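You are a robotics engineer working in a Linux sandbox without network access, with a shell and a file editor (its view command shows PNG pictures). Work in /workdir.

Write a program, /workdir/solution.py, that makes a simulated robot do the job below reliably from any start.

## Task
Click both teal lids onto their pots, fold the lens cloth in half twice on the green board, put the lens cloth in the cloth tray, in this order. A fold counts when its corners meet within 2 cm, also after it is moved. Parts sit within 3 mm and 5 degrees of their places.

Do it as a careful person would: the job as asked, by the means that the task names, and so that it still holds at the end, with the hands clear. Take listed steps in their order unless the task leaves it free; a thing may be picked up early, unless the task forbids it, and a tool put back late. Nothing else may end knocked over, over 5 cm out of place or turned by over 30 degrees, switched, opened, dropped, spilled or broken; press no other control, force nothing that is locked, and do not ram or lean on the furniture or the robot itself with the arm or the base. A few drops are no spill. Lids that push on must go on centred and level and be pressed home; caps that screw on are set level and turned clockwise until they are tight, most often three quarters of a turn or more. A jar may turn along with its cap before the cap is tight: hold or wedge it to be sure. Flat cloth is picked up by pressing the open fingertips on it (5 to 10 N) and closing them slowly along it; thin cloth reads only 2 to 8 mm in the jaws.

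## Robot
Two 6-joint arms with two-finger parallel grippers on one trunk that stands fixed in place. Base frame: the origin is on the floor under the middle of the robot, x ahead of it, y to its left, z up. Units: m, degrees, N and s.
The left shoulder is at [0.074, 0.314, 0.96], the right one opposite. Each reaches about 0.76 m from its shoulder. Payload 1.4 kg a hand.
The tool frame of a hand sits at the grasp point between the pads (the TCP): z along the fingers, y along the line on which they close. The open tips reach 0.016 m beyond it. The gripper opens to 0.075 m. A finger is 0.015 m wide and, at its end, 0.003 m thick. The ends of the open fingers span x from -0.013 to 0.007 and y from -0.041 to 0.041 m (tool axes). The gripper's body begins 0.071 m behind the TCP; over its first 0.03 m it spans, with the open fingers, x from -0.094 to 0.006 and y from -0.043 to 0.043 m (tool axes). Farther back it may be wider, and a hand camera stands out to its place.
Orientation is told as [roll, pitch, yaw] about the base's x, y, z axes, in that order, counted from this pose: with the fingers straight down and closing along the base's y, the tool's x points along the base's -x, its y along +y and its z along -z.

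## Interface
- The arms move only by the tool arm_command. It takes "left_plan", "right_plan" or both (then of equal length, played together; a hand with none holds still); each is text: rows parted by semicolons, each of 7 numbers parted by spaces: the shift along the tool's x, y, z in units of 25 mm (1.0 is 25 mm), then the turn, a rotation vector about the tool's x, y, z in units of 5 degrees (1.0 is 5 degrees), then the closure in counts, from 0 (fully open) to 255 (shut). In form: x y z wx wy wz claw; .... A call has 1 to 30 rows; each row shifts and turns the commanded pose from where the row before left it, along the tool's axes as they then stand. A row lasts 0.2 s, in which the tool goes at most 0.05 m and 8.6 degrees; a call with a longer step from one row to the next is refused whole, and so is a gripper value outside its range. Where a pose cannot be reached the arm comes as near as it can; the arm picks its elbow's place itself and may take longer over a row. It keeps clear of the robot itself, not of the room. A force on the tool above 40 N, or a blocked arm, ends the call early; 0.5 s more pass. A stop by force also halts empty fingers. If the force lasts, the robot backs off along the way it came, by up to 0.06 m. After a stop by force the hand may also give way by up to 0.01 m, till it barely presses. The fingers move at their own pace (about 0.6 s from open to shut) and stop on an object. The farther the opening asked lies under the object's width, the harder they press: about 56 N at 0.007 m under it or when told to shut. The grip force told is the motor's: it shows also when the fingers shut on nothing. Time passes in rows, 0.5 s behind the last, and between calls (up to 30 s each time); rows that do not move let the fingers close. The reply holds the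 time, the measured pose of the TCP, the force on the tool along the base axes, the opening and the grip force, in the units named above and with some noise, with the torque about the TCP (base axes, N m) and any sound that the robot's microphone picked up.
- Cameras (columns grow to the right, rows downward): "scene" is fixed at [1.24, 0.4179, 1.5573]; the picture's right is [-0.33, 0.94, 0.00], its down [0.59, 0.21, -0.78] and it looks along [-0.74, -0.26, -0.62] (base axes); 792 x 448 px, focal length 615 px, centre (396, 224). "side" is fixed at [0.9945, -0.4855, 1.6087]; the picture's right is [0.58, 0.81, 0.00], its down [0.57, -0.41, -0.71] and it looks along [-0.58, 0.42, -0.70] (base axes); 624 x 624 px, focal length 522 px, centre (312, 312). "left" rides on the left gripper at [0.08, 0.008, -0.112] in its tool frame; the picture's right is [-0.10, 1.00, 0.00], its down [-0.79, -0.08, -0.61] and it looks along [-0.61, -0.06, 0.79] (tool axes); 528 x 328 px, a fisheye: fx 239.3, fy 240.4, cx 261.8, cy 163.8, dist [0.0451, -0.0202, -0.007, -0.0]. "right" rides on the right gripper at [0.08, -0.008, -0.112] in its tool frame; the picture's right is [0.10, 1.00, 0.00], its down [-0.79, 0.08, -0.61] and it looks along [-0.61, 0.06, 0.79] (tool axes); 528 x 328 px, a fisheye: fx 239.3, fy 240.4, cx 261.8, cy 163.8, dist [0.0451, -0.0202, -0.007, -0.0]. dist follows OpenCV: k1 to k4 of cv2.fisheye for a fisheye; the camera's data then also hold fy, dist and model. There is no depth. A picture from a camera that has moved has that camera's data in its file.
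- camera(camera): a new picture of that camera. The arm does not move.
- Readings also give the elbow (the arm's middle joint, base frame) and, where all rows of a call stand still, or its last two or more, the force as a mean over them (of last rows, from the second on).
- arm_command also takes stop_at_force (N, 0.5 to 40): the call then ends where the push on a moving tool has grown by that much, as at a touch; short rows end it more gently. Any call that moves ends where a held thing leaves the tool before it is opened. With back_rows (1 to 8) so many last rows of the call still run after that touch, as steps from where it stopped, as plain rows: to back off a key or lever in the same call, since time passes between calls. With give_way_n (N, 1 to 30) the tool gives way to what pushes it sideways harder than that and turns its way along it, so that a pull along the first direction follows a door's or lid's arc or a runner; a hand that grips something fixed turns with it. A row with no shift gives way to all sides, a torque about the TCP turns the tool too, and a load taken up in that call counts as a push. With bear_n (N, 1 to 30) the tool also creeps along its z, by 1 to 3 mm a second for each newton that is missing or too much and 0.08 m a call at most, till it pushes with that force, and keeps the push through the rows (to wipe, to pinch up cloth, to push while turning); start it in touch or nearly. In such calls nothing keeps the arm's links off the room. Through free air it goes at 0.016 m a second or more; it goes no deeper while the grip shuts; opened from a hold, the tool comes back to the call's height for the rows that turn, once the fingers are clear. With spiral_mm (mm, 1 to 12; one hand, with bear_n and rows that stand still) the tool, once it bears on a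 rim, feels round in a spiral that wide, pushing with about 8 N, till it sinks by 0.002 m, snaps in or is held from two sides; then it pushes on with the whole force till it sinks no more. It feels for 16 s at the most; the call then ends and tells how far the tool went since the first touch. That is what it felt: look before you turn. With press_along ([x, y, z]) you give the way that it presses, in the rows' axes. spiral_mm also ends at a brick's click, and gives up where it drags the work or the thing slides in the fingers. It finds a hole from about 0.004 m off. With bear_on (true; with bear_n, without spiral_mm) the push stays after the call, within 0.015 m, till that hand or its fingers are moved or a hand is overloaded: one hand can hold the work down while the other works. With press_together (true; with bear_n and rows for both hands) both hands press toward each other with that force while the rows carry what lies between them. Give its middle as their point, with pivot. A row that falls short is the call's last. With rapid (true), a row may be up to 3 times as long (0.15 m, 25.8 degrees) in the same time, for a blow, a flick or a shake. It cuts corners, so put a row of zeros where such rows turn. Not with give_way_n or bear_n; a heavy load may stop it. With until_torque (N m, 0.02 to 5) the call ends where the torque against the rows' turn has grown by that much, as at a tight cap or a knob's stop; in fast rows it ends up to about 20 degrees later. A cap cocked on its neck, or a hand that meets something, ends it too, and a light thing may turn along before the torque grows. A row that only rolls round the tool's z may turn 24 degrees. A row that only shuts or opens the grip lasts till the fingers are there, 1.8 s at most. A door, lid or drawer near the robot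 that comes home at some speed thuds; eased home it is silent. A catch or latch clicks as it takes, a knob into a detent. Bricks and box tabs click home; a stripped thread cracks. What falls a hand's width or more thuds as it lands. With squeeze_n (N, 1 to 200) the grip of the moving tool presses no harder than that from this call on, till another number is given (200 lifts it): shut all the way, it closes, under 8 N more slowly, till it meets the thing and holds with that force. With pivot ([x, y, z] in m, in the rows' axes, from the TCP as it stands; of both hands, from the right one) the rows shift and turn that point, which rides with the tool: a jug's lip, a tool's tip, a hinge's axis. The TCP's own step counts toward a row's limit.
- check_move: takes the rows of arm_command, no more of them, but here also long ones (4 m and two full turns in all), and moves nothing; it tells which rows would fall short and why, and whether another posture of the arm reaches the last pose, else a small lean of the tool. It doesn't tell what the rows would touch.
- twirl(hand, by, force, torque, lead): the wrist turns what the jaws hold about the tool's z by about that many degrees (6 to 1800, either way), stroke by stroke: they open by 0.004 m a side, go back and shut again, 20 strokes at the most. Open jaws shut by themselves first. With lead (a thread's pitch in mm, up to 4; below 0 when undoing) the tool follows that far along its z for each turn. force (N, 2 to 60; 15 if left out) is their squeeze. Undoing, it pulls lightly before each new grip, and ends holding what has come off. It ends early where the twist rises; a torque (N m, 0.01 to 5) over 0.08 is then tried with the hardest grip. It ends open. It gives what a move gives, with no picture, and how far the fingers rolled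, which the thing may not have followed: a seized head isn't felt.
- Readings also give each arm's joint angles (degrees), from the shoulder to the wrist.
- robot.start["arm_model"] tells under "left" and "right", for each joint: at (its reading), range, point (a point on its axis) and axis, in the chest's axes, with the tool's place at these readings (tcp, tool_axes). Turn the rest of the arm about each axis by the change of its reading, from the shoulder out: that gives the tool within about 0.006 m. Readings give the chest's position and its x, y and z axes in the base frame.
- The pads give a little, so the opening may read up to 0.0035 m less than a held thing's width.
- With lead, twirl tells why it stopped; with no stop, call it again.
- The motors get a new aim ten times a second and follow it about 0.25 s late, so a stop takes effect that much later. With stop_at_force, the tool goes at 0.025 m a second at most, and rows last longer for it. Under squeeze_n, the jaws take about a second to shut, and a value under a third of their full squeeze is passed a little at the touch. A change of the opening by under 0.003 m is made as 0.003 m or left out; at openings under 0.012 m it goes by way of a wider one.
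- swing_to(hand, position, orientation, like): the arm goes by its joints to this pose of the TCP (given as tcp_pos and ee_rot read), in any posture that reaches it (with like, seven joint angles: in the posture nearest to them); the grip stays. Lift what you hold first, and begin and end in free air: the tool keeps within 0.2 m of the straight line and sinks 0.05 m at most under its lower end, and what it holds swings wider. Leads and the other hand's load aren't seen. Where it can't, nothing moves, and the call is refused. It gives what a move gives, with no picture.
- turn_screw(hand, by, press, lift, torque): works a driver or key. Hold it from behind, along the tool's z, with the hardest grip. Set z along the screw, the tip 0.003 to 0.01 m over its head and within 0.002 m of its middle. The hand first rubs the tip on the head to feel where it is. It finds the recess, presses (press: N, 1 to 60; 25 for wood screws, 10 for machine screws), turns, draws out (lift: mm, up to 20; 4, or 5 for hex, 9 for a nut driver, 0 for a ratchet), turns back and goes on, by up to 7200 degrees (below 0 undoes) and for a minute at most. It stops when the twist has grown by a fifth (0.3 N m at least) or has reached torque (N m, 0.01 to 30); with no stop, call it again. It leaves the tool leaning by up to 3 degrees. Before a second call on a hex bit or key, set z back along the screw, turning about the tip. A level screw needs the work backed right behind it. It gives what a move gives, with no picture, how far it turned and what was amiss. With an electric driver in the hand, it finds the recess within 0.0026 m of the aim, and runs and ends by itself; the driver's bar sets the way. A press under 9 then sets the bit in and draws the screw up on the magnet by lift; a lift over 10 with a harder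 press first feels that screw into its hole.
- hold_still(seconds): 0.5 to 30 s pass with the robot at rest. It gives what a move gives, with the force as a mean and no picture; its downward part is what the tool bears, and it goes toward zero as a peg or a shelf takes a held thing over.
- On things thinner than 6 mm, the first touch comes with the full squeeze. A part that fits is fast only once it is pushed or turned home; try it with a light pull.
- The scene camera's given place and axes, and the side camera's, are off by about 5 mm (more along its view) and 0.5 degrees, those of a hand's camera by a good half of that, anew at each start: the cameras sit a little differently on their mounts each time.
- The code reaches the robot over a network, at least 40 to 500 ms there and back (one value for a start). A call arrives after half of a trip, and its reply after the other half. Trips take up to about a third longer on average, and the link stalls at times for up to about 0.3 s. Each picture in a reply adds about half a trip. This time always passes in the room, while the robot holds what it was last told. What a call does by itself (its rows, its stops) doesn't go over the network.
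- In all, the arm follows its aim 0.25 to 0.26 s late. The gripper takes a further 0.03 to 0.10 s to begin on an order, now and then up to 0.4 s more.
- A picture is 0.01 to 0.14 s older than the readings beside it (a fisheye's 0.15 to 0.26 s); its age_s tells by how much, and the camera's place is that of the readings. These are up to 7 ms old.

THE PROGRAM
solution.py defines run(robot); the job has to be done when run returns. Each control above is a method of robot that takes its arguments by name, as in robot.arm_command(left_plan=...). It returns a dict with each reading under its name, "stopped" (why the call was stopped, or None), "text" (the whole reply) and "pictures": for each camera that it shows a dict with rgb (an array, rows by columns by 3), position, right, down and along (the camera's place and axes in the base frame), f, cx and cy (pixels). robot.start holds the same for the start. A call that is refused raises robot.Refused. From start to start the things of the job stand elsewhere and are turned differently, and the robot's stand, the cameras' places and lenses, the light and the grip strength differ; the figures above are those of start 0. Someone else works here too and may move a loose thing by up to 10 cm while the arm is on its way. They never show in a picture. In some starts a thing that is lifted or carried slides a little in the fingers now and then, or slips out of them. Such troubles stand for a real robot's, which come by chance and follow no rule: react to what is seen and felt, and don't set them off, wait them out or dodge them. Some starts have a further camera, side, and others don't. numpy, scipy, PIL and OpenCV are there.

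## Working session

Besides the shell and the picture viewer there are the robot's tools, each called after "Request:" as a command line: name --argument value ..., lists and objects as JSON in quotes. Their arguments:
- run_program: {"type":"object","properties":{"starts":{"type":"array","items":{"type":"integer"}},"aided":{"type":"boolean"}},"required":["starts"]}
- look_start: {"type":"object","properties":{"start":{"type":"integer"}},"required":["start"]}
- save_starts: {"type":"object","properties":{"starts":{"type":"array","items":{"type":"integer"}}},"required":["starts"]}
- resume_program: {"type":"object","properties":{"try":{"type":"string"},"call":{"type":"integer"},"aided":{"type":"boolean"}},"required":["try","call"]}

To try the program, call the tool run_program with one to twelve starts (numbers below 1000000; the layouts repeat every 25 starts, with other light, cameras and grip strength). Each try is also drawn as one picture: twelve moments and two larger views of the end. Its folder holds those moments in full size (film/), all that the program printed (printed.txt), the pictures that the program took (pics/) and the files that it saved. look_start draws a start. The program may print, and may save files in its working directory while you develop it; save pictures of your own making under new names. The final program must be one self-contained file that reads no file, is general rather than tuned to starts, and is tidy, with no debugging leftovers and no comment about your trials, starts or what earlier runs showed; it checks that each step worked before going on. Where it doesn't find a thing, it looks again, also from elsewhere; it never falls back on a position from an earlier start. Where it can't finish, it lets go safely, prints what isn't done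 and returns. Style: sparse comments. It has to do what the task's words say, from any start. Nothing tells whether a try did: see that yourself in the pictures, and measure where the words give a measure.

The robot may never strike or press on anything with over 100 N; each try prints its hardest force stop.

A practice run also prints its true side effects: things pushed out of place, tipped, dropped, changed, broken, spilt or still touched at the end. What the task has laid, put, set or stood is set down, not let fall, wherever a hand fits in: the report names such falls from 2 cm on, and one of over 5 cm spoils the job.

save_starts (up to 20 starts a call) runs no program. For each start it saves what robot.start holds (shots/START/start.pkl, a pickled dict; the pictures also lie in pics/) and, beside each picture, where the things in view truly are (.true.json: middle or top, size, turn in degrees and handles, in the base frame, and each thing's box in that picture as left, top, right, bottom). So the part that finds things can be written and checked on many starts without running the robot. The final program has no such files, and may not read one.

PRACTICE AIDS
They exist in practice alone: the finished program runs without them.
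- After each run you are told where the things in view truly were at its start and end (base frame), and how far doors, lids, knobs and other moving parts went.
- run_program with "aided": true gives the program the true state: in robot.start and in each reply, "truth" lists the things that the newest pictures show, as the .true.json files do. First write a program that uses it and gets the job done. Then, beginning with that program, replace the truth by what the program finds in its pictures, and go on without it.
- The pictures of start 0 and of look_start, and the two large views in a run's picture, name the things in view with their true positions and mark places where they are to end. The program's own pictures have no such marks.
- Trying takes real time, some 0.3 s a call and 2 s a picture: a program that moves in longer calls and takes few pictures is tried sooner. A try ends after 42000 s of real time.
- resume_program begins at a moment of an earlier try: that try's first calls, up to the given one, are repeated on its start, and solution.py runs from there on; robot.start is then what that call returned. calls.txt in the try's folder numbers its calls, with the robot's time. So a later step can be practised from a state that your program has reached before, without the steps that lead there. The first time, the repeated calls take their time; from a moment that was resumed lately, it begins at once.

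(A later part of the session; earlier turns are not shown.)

Request:
resume_program --try "108_start24" --call 251 --aided true

```text
start 24: the program ran to its end; ended at 584 s after 62 calls; force stops 0; side effects: none; picture: runs/110_start24/film.png
truly, at the start (base frame, m): lens pad holder middle [0.57, 0.094, 0.774], turned 37.0 degrees; teal lid middle [0.449, 0.153, 0.756], turned -80.0 degrees; teal lid middle [0.442, 0.064, 0.756], turned -69.0 degrees; lens cloth middle [0.465, -0.514, 0.769], its own corners [[0.581, -0.49, 0.755], [0.527, -0.573, 0.752], [0.473, -0.557, 0.779], [0.388, -0.417, 0.751]], 30% lying open; green board top [0.526, -0.183, 0.762], turned -90.0 degrees; cloth tray top [0.461, 0.348, 0.754], turned -83.0 degrees; cloth tray middle [0.461, 0.348, 0.76], turned -83.0 degrees; green board middle [0.526, -0.183, 0.756], turned -90.0 degrees; memory chip middle [0.654, 0.494, 0.757], turned -90.0 degrees; microchip middle [0.654, 0.546, 0.757], turned -90.0 degrees
truly, at the end (base frame, m): lens pad holder middle [0.57, 0.094, 0.774], turned 37.0 degrees; teal lid middle [0.449, 0.153, 0.756], turned -80.0 degrees; teal lid middle [0.442, 0.064, 0.756], turned -69.0 degrees; lens cloth middle [0.472, -0.233, 0.772], its own corners [[0.513, -0.12, 0.763], [0.509, -0.12, 0.763], [0.498, -0.119, 0.764], [0.508, -0.264, 0.763]], 28% lying open; green board top [0.526, -0.183, 0.762], turned -90.0 degrees; cloth tray top [0.461, 0.348, 0.754], turned -83.0 degrees; green board middle [0.526, -0.183, 0.756], turned -90.0 degrees; cloth tray middle [0.461, 0.348, 0.76], turned -83.0 degrees; relay middle [0.649, -0.496, 0.765], turned -82.0 degrees; bottle cap middle [0.798, -0.412, 0.971], turned -125.0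 degrees; relay middle [0.685, -0.491, 0.765], turned -82.0 degrees; water bottle middle [0.798, -0.412, 0.864], turned -125.0 degrees; cordless keyboard middle [0.845, -0.175, 0.764], turned -92.0 degrees; terminal block middle [0.657, -0.538, 0.76], turned -82.0 degrees; open parts tray middle [0.675, -0.535, 0.767], turned -82.0 degrees; terminal block middle [0.689, -0.533, 0.76], turned -82.0 degrees
```

```bash
cd /workdir/dev; cat ../runs/109_start*/notes.txt ../runs/110_start*/notes.txt | cut -c1-150;  W=.33 PX=400 python3 v.py crop 7 230 109_24:15-31,45-70 110_24:15-31,45-70
```

```text
[4] t486 quarter box[160, 162] at[-55, 45] yaw-0 rag3 wx[160, 161] wy[166, 160] GAP 6 rel[[0,-3],[-2,2],[2,3],[1,-1]] open 0.25 top 32
[18] t516    scoop [[8,0,7],(4,6,0.049),(9,5,0.0402),(11,4,0.0298),(5,4,0.0202),(-3,4,0.0134),(-1,5,0.0038),(0.0036,7.6)]
[22] t521 hang GAP 92 [[58,198,88],[35,188,56],[48,138,61],[8,151,27]] r:w0.0035 tip[-51, 182, 185]
[24] t524 laid GAP 44 [[17,99,12],[-2,112,10],[34,87,14],[5,105,1]] r:w0.0036 tip[-48, -31, 10]
[25] t526 open GAP 42 [[15,95,3],[-2,113,6],[36,95,4],[5,106,1]] r:w0.0121 tip[-49, -32, 8]
[29] t532 done GAP 42 [[14,93,3],[-2,112,6],[36,95,4],[5,106,1]]
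[33] t538 quarter box[159, 166] at[-55, 39] yaw7 rag13 wx[165, 152] wy[146, 169] GAP 42 rel[[1,-8],[-15,10],[23,-6],[-8,4]] open 0.25 top 35
[46] t560    scoop [[8,0,7],(3,7,0.049),(6,6,0.04),(10,5,0.0313),(11,4,0.0215),(6,5,0.0122),(-5,5,0.0036),(0.0035,8.5)]
[50] t566 hang GAP 93 [[46,189,120],[35,194,90],[13,142,76],[20,146,42]] r:w0.0034 tip[-54, 183, 187]
[52] t569 laid GAP 45 [[30,55,12],[15,82,23],[15,65,12],[15,97,6]] r:w0.0036 tip[-51, -30, 11]
[53] t570 open GAP 42 [[30,57,10],[17,83,20],[15,66,13],[14,95,1]] r:w0.0124 tip[-51, -31, 10]
[57] t576 done GAP 43 [[30,55,9],[17,81,19],[15,66,13],[14,95,1]]
[4] t486 quarter box[160, 162] at[-55, 45] yaw-0 rag3 wx[160, 161] wy[166, 160] GAP 6 rel[[0,-3],[-2,2],[2,3],[1,-1]] open 0.25 top 32
[18] t509    scoop [[10,1,9],(5,8,0.049),(10,6,0.04),(15,6,0.0313),(12,6,0.0215),(6,6,0.0116),(-4,6,0.003),(0.003,9.7)]
[22] t515 hang GAP 248 [[1,-198,211],[2,-198,200],[2,-188,199],[-15,-67,1]] r:w0.0029 tip[-52, -185, 195]
[24] t519 laid GAP 99 [[-5,26,37],[-3,21,28],[-3,28,22],[-12,-66,0]] r:w0.003 tip[-50, 31, 15]
[25] t520 open GAP 112 [[2,39,22],[-1,40,17],[-10,45,12],[-12,-66,0]] r:w0.0122 tip[-49, 35, 12]
[29] t526 done GAP 113 [[2,42,18],[-1,41,16],[-10,46,11],[-12,-66,0]]
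[33] t532 quarter box[136, 203] at[-61, -52] yaw2 rag15 wx[124, 121] wy[210, 156] GAP 113 rel[[7,26],[4,25],[-5,30],[-7,-82]] open 0.26 top 40
[47] t557    scoop [[6,0,8],(6,6,0.0491),(10,6,0.0403),(11,5,0.0294),(1,4,0.0226),(-1,4,0.0125),(1,5,0.0041),(0.0026,52.5)]
[51] t562 hang GAP 238 [[-4,-184,216],[-6,-183,217],[-15,-183,213],[-18,-81,2]] r:w0.0026 tip[-51, -184, 191]
[53] t566 laid GAP 132 [[-11,45,37],[-13,46,37],[-22,44,32],[-18,-81,2]] r:w0.0026 tip[-51, 34, 14]
[54] t572 open GAP 136 [[-9,49,26],[-13,52,28],[-18,48,23],[-17,-81,1]] r:w0.0124 tip[-52, 35, 10]
[58] t578 done GAP 145 [[-14,63,1],[-18,63,1],[-29,64,2],[-17,-81,1]]
```

View /workdir/dev/s1.png

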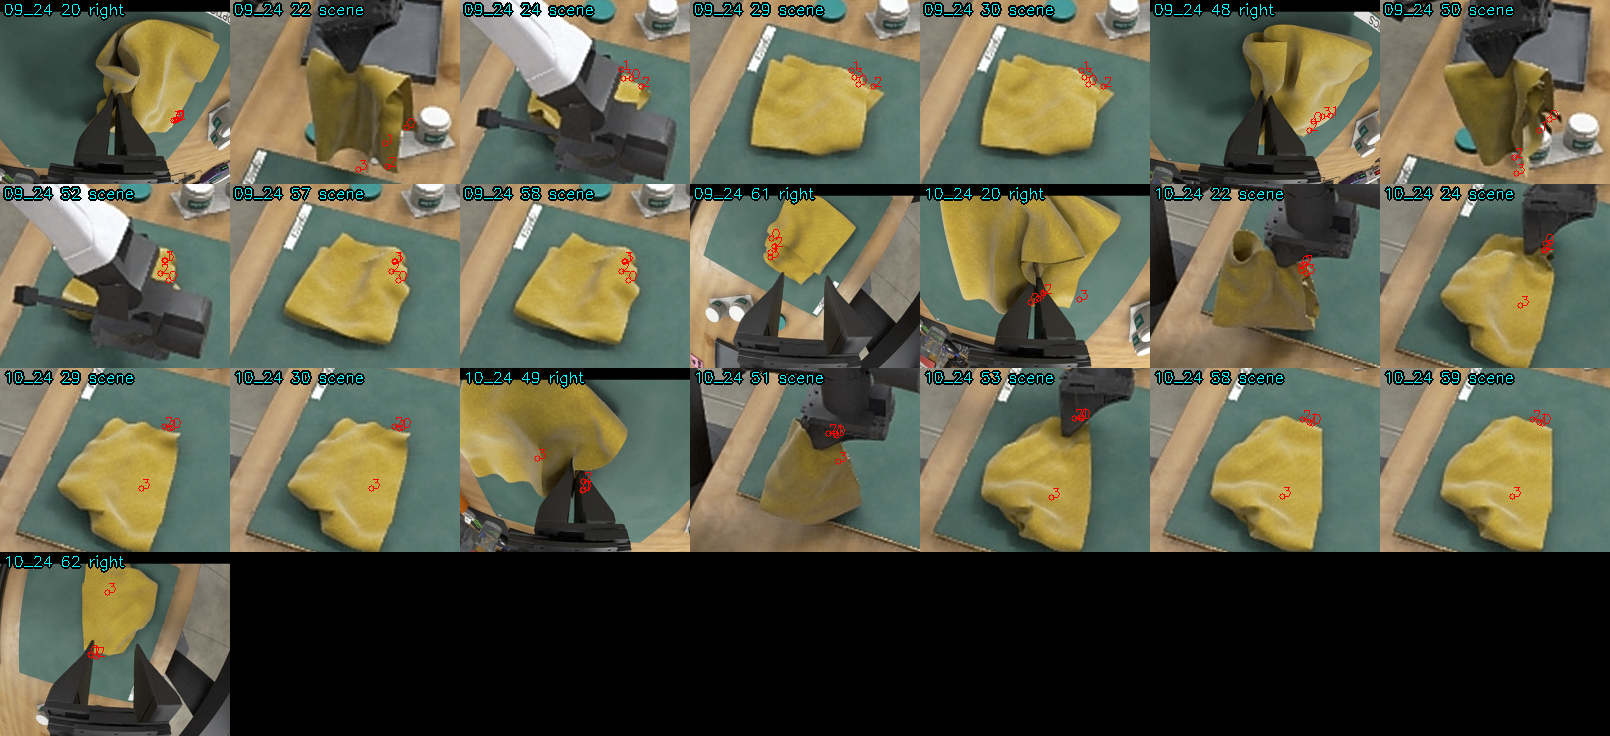

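```bash
cd /workdir/dev; ls; wc -l src/*; cat x; cat src/f_cloth.py
```

```text
b
build.sh
c1.png
c2.png
cal
cal.pkl
cal1.py
cal2.py
col1.py
crop.py
crops.py
dl.py
lg.py
loc
s1.png
s2.png
sheet.py
show.py
src
st.py
sub.py
t1.py
t10.py
t11.py
t12.py
t13.py
t14.py
t15.py
t16.py
t17.py
t2.py
t20.py
t21.py
t22.py
t23.py
t24.py
t25.py
t26.py
t27.py
t28.py
t29.py
t3.py
t30.py
t31.py
t32.py
t33.py
t34.py
t4.py
t40.py
t5.py
t6.py
t7.py
t8.py
t9.py
top.py
truths.py
v.py
x
z.py
zz.py
   328 src/a_geo.py
   266 src/b_robot.py
    81 src/base0.py
   363 src/c_lids.py
   346 src/c_old3.py
    28 src/cam0.py
    95 src/d_old2.py
   121 src/d_old4.py
   126 src/d_see.py
    77 src/dbg.py
    60 src/dbg_old2.py
    10 src/e_a.py
     7 src/e_b.py
    10 src/e_c.py
    17 src/e_cal.py
     9 src/e_cal2.py
    15 src/e_d.py
     5 src/e_d2.py
     5 src/e_l.py
    19 src/e_l2.py
     3 src/e_p.py
   104 src/e_p0.py
   171 src/e_q.py
   220 src/e_q_old.py
     7 src/e_s.py
     8 src/e_t.py
   446 src/f_cloth.py
   181 src/f_old.py
   230 src/f_old2.py
   401 src/f_old3.py
   451 src/f_old4.py
   441 src/f_old5.py
   169 src/g_s.py
    17 src/g_t1.py
    21 src/g_var.py
    47 src/x_util.py
  4905 total
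#!/bin/bash
cd /workdir/dev; printf 'def run(robot):\n    global LIMIT\n    arms,board=begin(robot); cl=Cloth(arms,board); %s\n' "$1" > src/e_p.py; ./b $2 e_p.py


# ---------------------------------------------------------------- handling the cloth

class Slip(Trouble):
    """The cloth is not held or does not lie as meant; another try may do better."""


def leaning(hand, p, yaw, tilt=0.0):
    """Pose with the fingertips at p and about that yaw and tilt, leaning outward no more than reach asks."""
    out = heading(hand, p)
    R = aim(np.clip(wrap(yaw - out), -100, 100), tilt)
    poses = [with_tip_at(p, rot_z(out) @ rot_y(-lean) @ R) for lean in np.r_[0:100:2.5, 0:-40:-2.5]]
    return max(poses, key=lambda pose: min(leeway(hand, *pose), 4))


def touching(p, R):
    """Pose in which the lowest edge of the fingers' ends lies at p."""
    return p - R @ (TIP + vec(min(0.01, -R[2, 0] * 0.07), 0, 0)), R


def least_tilt(hand, xy, yaw, least=0.0):
    for tilt in np.arange(least, 41, 2.5):
        if all(leeway(hand, *touching(at(xy, z), aim(yaw, tilt))) > 1 for z in (TABLE_Z, BOARD_Z + 0.03)):
            return tilt
    return np.inf


def level_grip(hand, xy, ridges, turn=0.0):
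    """Place, yaw and tilt for level jaws that pinch up a ridge along one of these bearings and can then turn."""
    out = heading(hand, xy)
    yaws = np.add.outer(ridges, np.arange(-180, 180, 7.5))
    costs = (2 * np.abs(wrap(yaws - np.c_[ridges], 180)) + np.maximum(np.abs(wrap(yaws + turn - out)) - 90, 0)
             + np.abs(wrap(yaws - out)) / 20 + 5 * np.c_[:len(ridges)])
    for yaw in yaws.ravel()[np.argsort(costs.ravel())]:
        if least_tilt(hand, xy, yaw) < 45:
            return xy, wrap(yaw), least_tilt(hand, xy, yaw)
    raise Slip("the cloth is out of reach")


class Handling:
    """Pinches, carries and lays the cloth. A hand's pull is the bearing along which the cloth leaves it."""

    def __init__(self, arms, board, pots=()):
        self.arms, self.board, self.pots = arms, board, pots
        self.attempt, self.chance = 0, np.random.default_rng(0)
        self.held = {}  # For each hand that holds, its yaw less its pull.
        self.shape = None

    def see(self, hand=None, near=None):
        """The outline in the scene camera's picture, and in one that a free hand takes from above."""
        arms = self.arms
        maps = [cloth_map(arms.look("scene"), self.board)]
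        if hand:
            arms.swing({hand: overhead(arms, hand, at(Shape(maps).middle if near is None else near, BOARD_Z), 0.3)})
            maps.append(cloth_map(arms.look(hand), self.board))
        self.shape = Shape(maps)
        return self.shape

    def see_again(self, hand):
        return Shape([cloth_map(self.arms.look(hand), self.board)], self.shape)

    def spot(self, x, y, height):
        return at(self.board.place((x, y)), BOARD_Z + height)

    def holds(self, hand):
        return self.arms.width(hand) > 0.0005

    def check(self, stopped=None):
        if stopped or not all(self.holds(hand) for hand in self.held):
            raise Slip(stopped or "the cloth is not in the fingers")

    def toe(self, hand):
        p, R = self.arms.pose(hand)
        return p + R @ (TIP + vec(0.01, 0, 0))

    def shut(self, hands, force):
        """Press the open fingertips on the cloth and close them slowly."""
        arms = self.arms
        for rows in (5, 1, 1):
            arms.press({hand: -force * UP for hand in hands}, pace=2)
            if not arms.grip({hand: 0.0 for hand in hands}, rows, squeeze_n=200):
                break
            arms.opening.update({hand: arms.width(hand) for hand in hands})
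        arms.relax(*hands)

    def footing(self, shape, xy, yaw, width, margin):
        """The nearest place where both open fingertips come down on cloth and on one level, if there is one."""
        steps = np.mgrid[-8:9, -8:9].reshape(2, -1).T * 0.004
        for step in steps[np.argsort(norm(steps))]:
            toes = xy + step + np.outer((-1, 1), toward(yaw + 90)) * (width / 2 - 0.003)
            beyond = self.board.beyond(toes)
            if shape.depth(toes).min() > margin and (beyond.max() < -0.005 or beyond.min() > 0.008):
                return xy + step
        return None

    def pinch(self, grips, marks, pulls, width=0.04):
        """grips hold for each hand the place, yaw and tilt of its jaws, and marks the corner that the place goes by."""
        arms, places = self.arms, {}

        def above(rise):
            return {hand: touching(at(places[hand], self.board.height(places[hand]) + rise), aim(yaw, tilt))
                    for hand, (_, yaw, tilt) in grips.items()}

        for force, margin in ((7, 0.002), (10, 0.006), (13, 0.012)):
            self.check(arms.swing({hand: (*leaning(hand, at(xy, BOARD_Z + 0.08), yaw, tilt), width)
                                   for hand, (xy, yaw, tilt) in grips.items()}))
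            for hand, (xy, yaw, _) in grips.items():
                shape = self.see_again(hand)
                shift = min((tip.place - marks[hand] for tip in shape.tips()), key=norm, default=np.ones(2))
                places[hand] = self.footing(shape, xy + shift * (norm(shift) < 0.03), yaw, width, margin)
                if places[hand] is None:
                    raise Slip("the cloth is not where it was")
            self.check(arms.move({hand: [pose] for hand, pose in above(0.018).items()}, step=0.03, rest=1))
            arms.settle(above(0.015), 0.0015, 2)
            arms.move({hand: [pose] for hand, pose in above(0.003).items()}, step=0.008)
            self.shut(grips, force)
            offs = {h: mm(arms.pose(h)[0] - above(0)[h][0]) for h in grips}  # DEBUG
            arms.move({hand: [pose] for hand, pose in above(0.025).items()}, step=0.012, rest=1)
            for h in grips: log(self, 'pinch', h[0], 'yaw', round(grips[h][1]), 'tilt', grips[h][2], 'shift', mm(places[h] - grips[h][0]), 'off', offs[h], 'w', arms.width(h))  # DEBUG
            self.held.update({hand: yaw - pulls[hand] for hand, (_, yaw, _) in grips.items() if self.holds(hand)})
            grips = {hand: grip for hand, grip in grips.items() if hand not in self.held}
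            if not grips:
                return
        raise Slip("the cloth would not be pinched up")

    def pull(self, hand):
        return bearing(self.arms.aimed(hand)[1][:, 1]) - 90 - self.held[hand]

    def pose(self, hand, p, pull):
        return leaning(hand, p, pull + self.held[hand])

    def carry(self, paths, step=0.03, rest=0):
        """paths hold for each hand a list of the fingertips' places and pulls."""
        self.check(self.arms.move({hand: [self.pose(hand, *point) for point in path] for hand, path in paths.items()},
                                  step=step, rest=rest))

    def let_go(self, *hands, back=(0, 0), width=0.03):
        """Open, draw the fingers back and up out of the cloth, and park."""
        arms = self.arms
        arms.grip({hand: width for hand in hands}, 3)
        arms.move({hand: [(*self.pose(hand, arms.tip(hand) + at(back, rise), self.pull(hand)), opening)
                          for rise, opening in ((0.015, width), (0.04, 0.045), (0.08, 0.045))]
                   for hand in hands}, step=0.025)
        for hand in hands:
            del self.held[hand]
        arms.park(*hands)

    def set_down(self):
        """Lower whatever is still held onto the bench, and clear the hands."""
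        arms = self.arms
        self.held = {hand: 0.0 for hand in HANDS if arms.opening[hand] == 0 and self.holds(hand)}
        for hand in HANDS:
            if hand not in self.held:
                p, R = arms.aimed(hand)
                arms.go(hand, (p, R, 0.03), (at(p, max(p[2], 0.87)), R))
                arms.park(hand)
        if len(self.held) == 1:
            hand, = self.held
            if arms.tip(hand)[2] > BOARD_Z + 0.06:
                arms.go(hand, *(self.pose(hand, p, self.pull(hand)) for p in (
                    at(arms.tip(hand), 1.15), self.spot(-0.04, 0.1, 0.36), self.spot(-0.08, -0.08, 0.03))), step=0.03)
        if self.held:
            arms.move({hand: [self.pose(hand, at(arms.tip(hand), BOARD_Z + 0.012), self.pull(hand))]
                       for hand in self.held}, step=0.02)
            self.let_go(*self.held)

    def lay(self, length, end, span, aside=0.0):
        """Lift the cloth taut between hands that far apart, and trail it toward the robot till they are at that depth."""
        left, right = self.arms.tip("left"), self.arms.tip("right")
        middle, way, yaw = (left + right) / 2, bearing(left - right), self.board.yaw + 90
        height = length + 0.03
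        far = min(end + 1.3 * height, 0.17)

        def taut(path):
            return {hand: [(p + sense * at(toward(line), 0) * span / 2, line + 90 + 90 * sense) for p, line in path]
                    for hand, sense in (("left", 1), ("right", -1))}

        self.carry(taut([(middle + 0.25 * length * UP, way), (middle + 0.75 * length * UP, way + 0.3 * wrap(yaw - way)),
                         (self.spot((far + end) / 2, aside, height + 0.01), yaw), (self.spot(far, aside, height), yaw)]), rest=3)
        note(self, 'hung', 'span', mm(span), mm(self.span()), np.round(self.arms.force('left') - self.arms.force('right')))  # DEBUG
        self.carry(taut([(self.spot(far + (end - far) * t, aside, height + (0.01 - height) * t), yaw)
                         for t in (0.25, 0.5, 0.75, 1)]), rest=1)

    def span(self):
        return norm(self.arms.tip("left") - self.arms.tip("right"))

    def drape(self, hand, yaw, end, end_yaw, clear):
        """Hang the folded cloth from one hand and trail it to the left, rolling the hand down after it."""
        arms, here, way = self.arms, self.toe(hand), at(toward(end_yaw + 90), 0)
        length, run = 0.185, 0.25

        def rolled(p, roll):
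            return with_tip_at(p, rot_exp(-np.radians(roll) * at(toward(end_yaw), 0)) @ aim(end_yaw, 15))

        roll = max(range(32, -1, -4), key=lambda roll: min(leeway(hand, *rolled(end + 0.01 * UP, roll)), 4))
        start = end - run * way + length * UP
        self.check(arms.go(hand, *(leaning(hand, at(here, BOARD_Z + z), yaw, 15) for z in (0.04, 0.11, clear)),
                           *(leaning(hand, p, end_yaw, 15) for p in (at(start, BOARD_Z + clear), start)),
                           step=0.03, rest=3))
        note(self, 'hang')  # DEBUG
        path = [rolled(start + (end - start) * t, roll * t) for t in (0.25, 0.5, 0.75, 1)]
        self.check(arms.go(hand, *path, step=0.03, rest=1))
        note(self, 'laid', 'roll', roll)  # DEBUG
        arms.grip({hand: 0.012}, 3)
        del self.held[hand]
        back = -path[-1][1][:, 2]
        arms.go(hand, rolled(end + 0.02 * back, roll), (*rolled(end + 0.04 * back, roll), 0.03), step=0.01)
        arms.go(hand, (*rolled(end + 0.04 * back + 0.06 * UP, roll / 2), 0.045), step=0.02)
        arms.park(hand)


class Cloth(Handling):
    """Spreads the cloth, folds it twice and lays it in the tray; what goes wrong is begun anew."""

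    CREASE_X = 0.375

    def run(self, tries=12):
        for self.attempt in range(tries):
            try:
                self.spread()
                self.halve()
                self.quarter()
                self.put_away()
                if self.arms.robot.t < LIMIT: continue  # DEBUG
                return
            except Slip as slip:
                note(self, 'SLIP', slip)  # DEBUG
                self.set_down()
                if self.arms.robot.t > LIMIT: return  # DEBUG
        raise Trouble("the cloth would not fold neatly")

    # ------------------------------------------------------------ spreading

    def pinch_corner(self, hand, tip, sides, pull, later):
        """A ridge along one of its edges leaves a corner smooth."""
        grip = level_grip(hand, tip.place + 0.033 * tip.inward, [bearing(tip.inward) + 45 * s for s in sides], later - pull)
        self.pinch({hand: grip}, {hand: tip.place}, {hand: pull})

    def trail(self):
        """Hang the cloth from the right hand and draw it over the board, till a square corner trails within reach."""
        arms, depth, way, length = self.arms, -0.065, self.board.yaw + 90, 0.43
        first = np.clip(0.14 - 0.5 * self.board.centre[1], 0.14, 0.23)
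        for turn in (0, -45, -90, 25):
            here, yaw = arms.tip("right"), self.pull("right") + self.held["right"]
            start = self.spot(depth, first, length + 0.06)
            self.check(arms.go("right", *(leaning("right", at(here + (start - here) * t, z), yaw)
                                          for t, z in ((0, 0.88), (0.15, 1.05), (0.4, start[2]))), step=0.03))
            yaw = np.clip(wrap(way + self.held["right"] + turn), -45, 70)
            self.check(arms.swing({"right": leaning("right", start, yaw)}, rest=3))
            path = [self.spot(depth, first - y * (length + 0.05), 0.02 + z * length)
                    for y, z in ((0, 1), (0.15, 0.88), (0.4, 0.7), (0.6, 0.48), (0.8, 0.25), (1, 0))]
            self.check(arms.go("right", *(leaning("right", p, yaw) for p in path), step=0.03, rest=1))
            tip = self.see("left", self.board.place((depth, first - 0.15))).farthest(way)
            note(self, 'trail', tipinfo(self, tip, 'right'))  # DEBUG
            x, length_out = self.board.local(tip.place)[0], norm(tip.place - arms.tip("right")[:2])
            reached = x > -0.15 and least_tilt("left", tip.place + 0.033 * tip.inward, bearing(tip.inward) + 45) < 34
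            if reached and length_out > 0.32 and 62 < tip.angle < 112 and min(tip.runs) > 0.03:
                self.held["right"] = yaw - way
                return tip
            arms.park("left")
            if length_out < 0.27:
                break
            depth = np.clip(depth - 0.5 * (x + 0.07), -0.13, 0.0)
        raise Slip("no corner came out")

    def first_tip(self, hand):
        """A square corner near the robot, if there is one; a new try may begin elsewhere."""
        def cost(tip):
            place = tip.place + 0.033 * tip.inward
            return (norm(tip.place) + max(abs(tip.angle - 90) - 15, 0) / 100 + self.chance.uniform(0, 0.2) * bool(self.attempt)
                    + 10 * max(-0.16 - self.board.local(place)[0], 0) * bool(self.attempt)
                    + 10 * max(norm(place - BASE[hand][:2]) - 0.58, 0) + sum(norm(place - pot) < 0.08 for pot in self.pots))

        return min(self.see(hand).tips() + [self.shape.farthest(180)], key=cost)

    def fetch(self):
        """Bring the cloth back from the left side of the bench."""
        tip = self.first_tip("left")
        note(self, 'fetch', tipinfo(self, tip))  # DEBUG
        self.pinch_corner("left", tip, [-1, 1], bearing(tip.inward), bearing(tip.inward))
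        self.set_down()

    def far_corners(self, least):
        corners = [self.shape.farthest(self.board.yaw + sense * 45) for sense in (1, -1)]
        square = all(abs(tip.angle - 90) < 20 for tip in corners) and self.shape.area > least * SIDE ** 2
        note(self, 'flat', 'area', round(self.shape.area / SIDE ** 2, 2), 'across', mm(norm(corners[0].place - corners[1].place)), *[tipinfo(self, t) for t in corners])  # DEBUG
        return corners if square and abs(norm(corners[0].place - corners[1].place) - SIDE) < 0.016 else None

    def spread(self):
        """Each hanging brings out a further corner, till the hands hold two that are neighbours."""
        arms = self.arms
        if self.board.local(self.see().middle)[1] > 0.15:
            self.fetch()
        tip = self.first_tip("right")
        note(self, 'first', tipinfo(self, tip))  # DEBUG
        self.pinch_corner("right", tip, [-1, 1], bearing(tip.inward), 90)
        tip = self.trail()
        self.pinch_corner("left", tip, [1], bearing(tip.inward), -90)
        aside = np.clip(-0.09 - self.board.centre[1], -0.07, -0.01)
        self.lay(0.21, -0.16, np.clip(0.37, self.span() + 0.01, self.span() + 0.06), aside)
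        self.let_go("right")
        tip = self.see().farthest(self.board.yaw)
        note(self, 'triangle', tipinfo(self, tip, 'left'))  # DEBUG
        self.pinch_corner("right", tip, [-1, 1], bearing(tip.inward) - 45, 90)
        self.held["left"] -= 45
        for _ in range(2):
            self.lay(0.29, -0.18, np.clip(0.285, self.span() + 0.005, self.span() + 0.035))
            self.see()
            if self.far_corners(0.6):
                break
        self.let_go(*HANDS)

    # ------------------------------------------------------------ folding

    def halve(self):
        """Hang the flat cloth from the middles of its sides and lay it down doubled."""
        shape, corners, middles = self.see(), self.far_corners(0.72), {}
        if not corners:
            raise Slip("the cloth did not spread flat")
        corners = dict(zip(HANDS, corners))
        for (hand, tip), sense in zip(corners.items(), (1, -1)):
            rim = [shape.along(tip.index, sense * length) for length in np.arange(0.1, 0.3, TOP.cell)]
            middles[hand] = min(rim, key=lambda p: abs(norm(p - tip.place) - SIDE / 2))
        line = middles["left"] - middles["right"]
        way = bearing(line)
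        self.pinch({hand: level_grip(hand, middles[hand] - sense * 0.023 * unit(line), [way], self.board.yaw + 90 - way)
                    for hand, sense in zip(HANDS, (1, -1))}, {hand: tip.place for hand, tip in corners.items()},
                   {"left": way + 180, "right": way}, 0.045)
        self.lay(0.14, np.clip(self.CREASE_X - self.board.centre[0], -0.135, -0.02), self.span() + 0.008)
        self.let_go(*HANDS, back=-0.04 * toward(self.board.yaw), width=0.018)

    def edge_gap(self, hand, out):
        """How far beyond the toe of the touching fingers the cloth ends, along that bearing."""
        view, ahead, beside = self.arms.look(hand), np.arange(-0.02, 0.035, 0.00025), np.arange(-0.012, 0.013, 0.004)
        points = self.toe(hand) + beside[:, None, None] * at(toward(out + 90), 0) + ahead[:, None] * at(toward(out), 0)
        green = view.sample(hues(view.smooth(0.6))[0], view.pixel(points))
        level = (np.median(green[:, :12]) + np.median(green[:, -12:])) / 2
        return np.median(ahead[np.cumsum(green - level, 1).argmin(1)])

    def land(self, hand, p, R):
        arms = self.arms
        arms.go(hand, touching(p + 0.008 * UP, R), step=0.012)
        arms.settle({hand: touching(p + 0.007 * UP, R)}, 0.0008)
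        arms.go(hand, touching(p, R), step=0.005)
        arms.press({hand: -3 * UP})

    def pinch_crease(self, hand, box):
        """Right at the crease the fingers catch both layers; anywhere else they take the upper one alone."""
        arms, R, out = self.arms, aim(box.yaw, 10), at(toward(box.yaw), 0)
        spot = at(box.place((0.005 - box.half[0], 0)), BOARD_Z + 0.005)
        for inset, force in ((0.003, 8), (0.002, 11), (0.005, 11), (0.001, 13)):
            arms.go(hand, (*touching(spot + 0.025 * UP, R), 0.045))
            for _ in range(3):
                self.land(hand, spot, R)
                off = self.edge_gap(hand, box.yaw + 180) - inset
                log(self, 'crease gap', round(1000 * (off + inset), 1), mm(self.toe(hand) - spot))  # DEBUG
                if abs(off) < 0.0015:
                    break
                spot = spot + out * ((self.toe(hand) - spot) @ out - off)
                arms.relax(hand)
                arms.go(hand, touching(self.toe(hand) + 0.012 * UP, R), step=0.01)
            self.shut([hand], force)
            log(self, 'crease w', arms.width(hand))  # DEBUG
            if self.holds(hand):
                return self.toe(hand)
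            arms.go(hand, touching(self.toe(hand) + 0.02 * UP, R), step=0.01)
        raise Slip("the crease would not be pinched up")

    def quarter(self):
        """Raise a ridge of both layers across the doubled cloth, hang it from that, and lay it down."""
        arms = self.arms
        box = Box(self.see().rim, self.board.yaw)
        note(self, 'half', boxinfo(self, box))  # DEBUG
        hand = "left" if least_tilt("left", box.place((0.02, 0)), box.yaw, 10) <= 20 else "right"
        arms.swing({hand: (*leaning(hand, at(box.place((-0.07, 0)), BOARD_Z + 0.09), box.yaw, 10), 0.045)})
        box = Box(self.see_again(hand).rim, self.board.yaw)
        log(self, hand, boxinfo(self, box))  # DEBUG
        if np.abs(2 * box.half - (SIDE / 2, SIDE)).max() > 0.018 or box.ragged > 0.012:
            raise Slip("the first fold is uneven")
        self.raise_ridge(hand, box, at(self.pinch_crease(hand, box), BOARD_Z))
        self.held[hand] = 0.0
        if arms.width(hand) < 0.0023:
            raise Slip("only one layer was caught")
        x = max(-0.05, 0.4 - self.board.centre[0])
        y = next((y for y in np.arange(0.04, 0.15, 0.02)
                  if least_tilt("left", self.board.place((x - 0.02, y - 0.012)), self.board.yaw) <= 17.5), 0.15)
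        self.drape(hand, box.yaw, self.spot(x, y, 0.012), self.board.yaw, 0.21)

    def raise_ridge(self, hand, box, crease):
        arms, R = self.arms, aim(box.yaw, 10)
        arms.go(hand, touching(crease + 0.085 * UP, R), step=0.015, rest=1)
        arms.go(hand, touching(crease + 0.008 * UP, R), step=0.015)
        arms.grip({hand: 0.014}, 2)
        arms.go(hand, touching(crease + 0.07 * UP, R), step=0.02, rest=1)
        note(self, 'primed')  # DEBUG
        ridge = crease + 0.098 * at(toward(box.yaw), 0)
        R = aim(box.yaw, min(least_tilt(hand, ridge, box.yaw, 10), 30))
        arms.go(hand, (*touching(ridge + 0.07 * UP, R), 0.04), touching(ridge + 0.04 * UP, R), rest=1)
        arms.settle({hand: touching(ridge + 0.035 * UP, R)}, 0.001, 2)
        for height, opening in ((0.021, 0.015), (0.011, 0.0)):
            arms.go(hand, touching(ridge + height * UP, R), step=0.006, rest=1)
            arms.grip({hand: opening}, 3, squeeze_n=200)
        note(self, 'straddle', mm(self.toe(hand) - ridge), arms.width(hand), cams=[hand])  # DEBUG

    # ------------------------------------------------------------ putting away

    def scoop(self, box):
        """The outer finger sweeps the folded edge, with all its layers, against the inner one, which stays."""
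        arms, hand, out, still = self.arms, "left", at(toward(box.yaw + 90), 0), np.zeros(3)
        middle, width = at(box.place((0, box.half[1] - 0.014)), BOARD_Z), 0.047
        R = aim(box.yaw, min(least_tilt(hand, middle, box.yaw, 10), 40))
        arms.go(hand, (*touching(middle + 0.025 * UP, R), width), rest=1)
        arms.settle({hand: touching(middle + 0.02 * UP, R)}, 0.0015, 2)
        arms.go(hand, touching(middle + 0.003 * UP, R), step=0.008)
        arms.press({hand: -10 * UP}, pace=2)
        inner = arms.tip(hand) @ out - arms.width(hand) / 2
        lag = 0.005
        for opening in (0.036, 0.025, 0.014, 0.0):
            shift = arms.asked[hand][1].T @ out * (-(arms.opening[hand] - opening) / 2 - lag)
            if arms.send({hand: [(shift, still, arms.opening[hand]), (still, still, opening)]}, squeeze_n=200):
                arms.press({hand: -10 * UP}, pace=2)
            lag = 0.8 * np.clip(arms.tip(hand) @ out - arms.width(hand) / 2 - inner, -0.005, 0.005)
        arms.grip({hand: 0.0})
        arms.relax(hand)
        self.held[hand] = 0.0
        note(self, 'scoop', mm(self.toe(hand) - middle), cams=[hand])  # DEBUG

    def put_away(self):
        arms, hand = self.arms, "left"
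        tray = search(arms, hand, LEFT_PLACES[::-1], find_tray, "the cloth tray")
        box = Box(self.see(hand).rim, self.board.yaw)
        note(self, 'quarter', boxinfo(self, box))  # DEBUG
        closeups(self, box)  # DEBUG
        arms.swing({hand: (*leaning(hand, at(box.place((0, 0.065)), BOARD_Z + 0.08), box.yaw, 10), 0.047)})
        box = Box(self.see_again(hand).rim, self.board.yaw)
        log(self, boxinfo(self, box))  # DEBUG
        if np.abs(2 * box.half - SIDE / 2).max() > 0.03 or box.ragged > 0.016:
            raise Slip("the second fold is uneven")
        self.scoop(box)
        self.check()
        self.drape(hand, box.yaw, at(tray.place((0.01, 0.045)), tray.floor + 0.014), tray.yaw, 0.26)
        box = Box(self.see(hand).rim, tray.yaw)
        note(self, 'tray', boxinfo(self, box), 'in tray', mm(tray.local(box.centre)))  # DEBUG
        closeups(self, box)  # DEBUG
        arms.park(hand)
```

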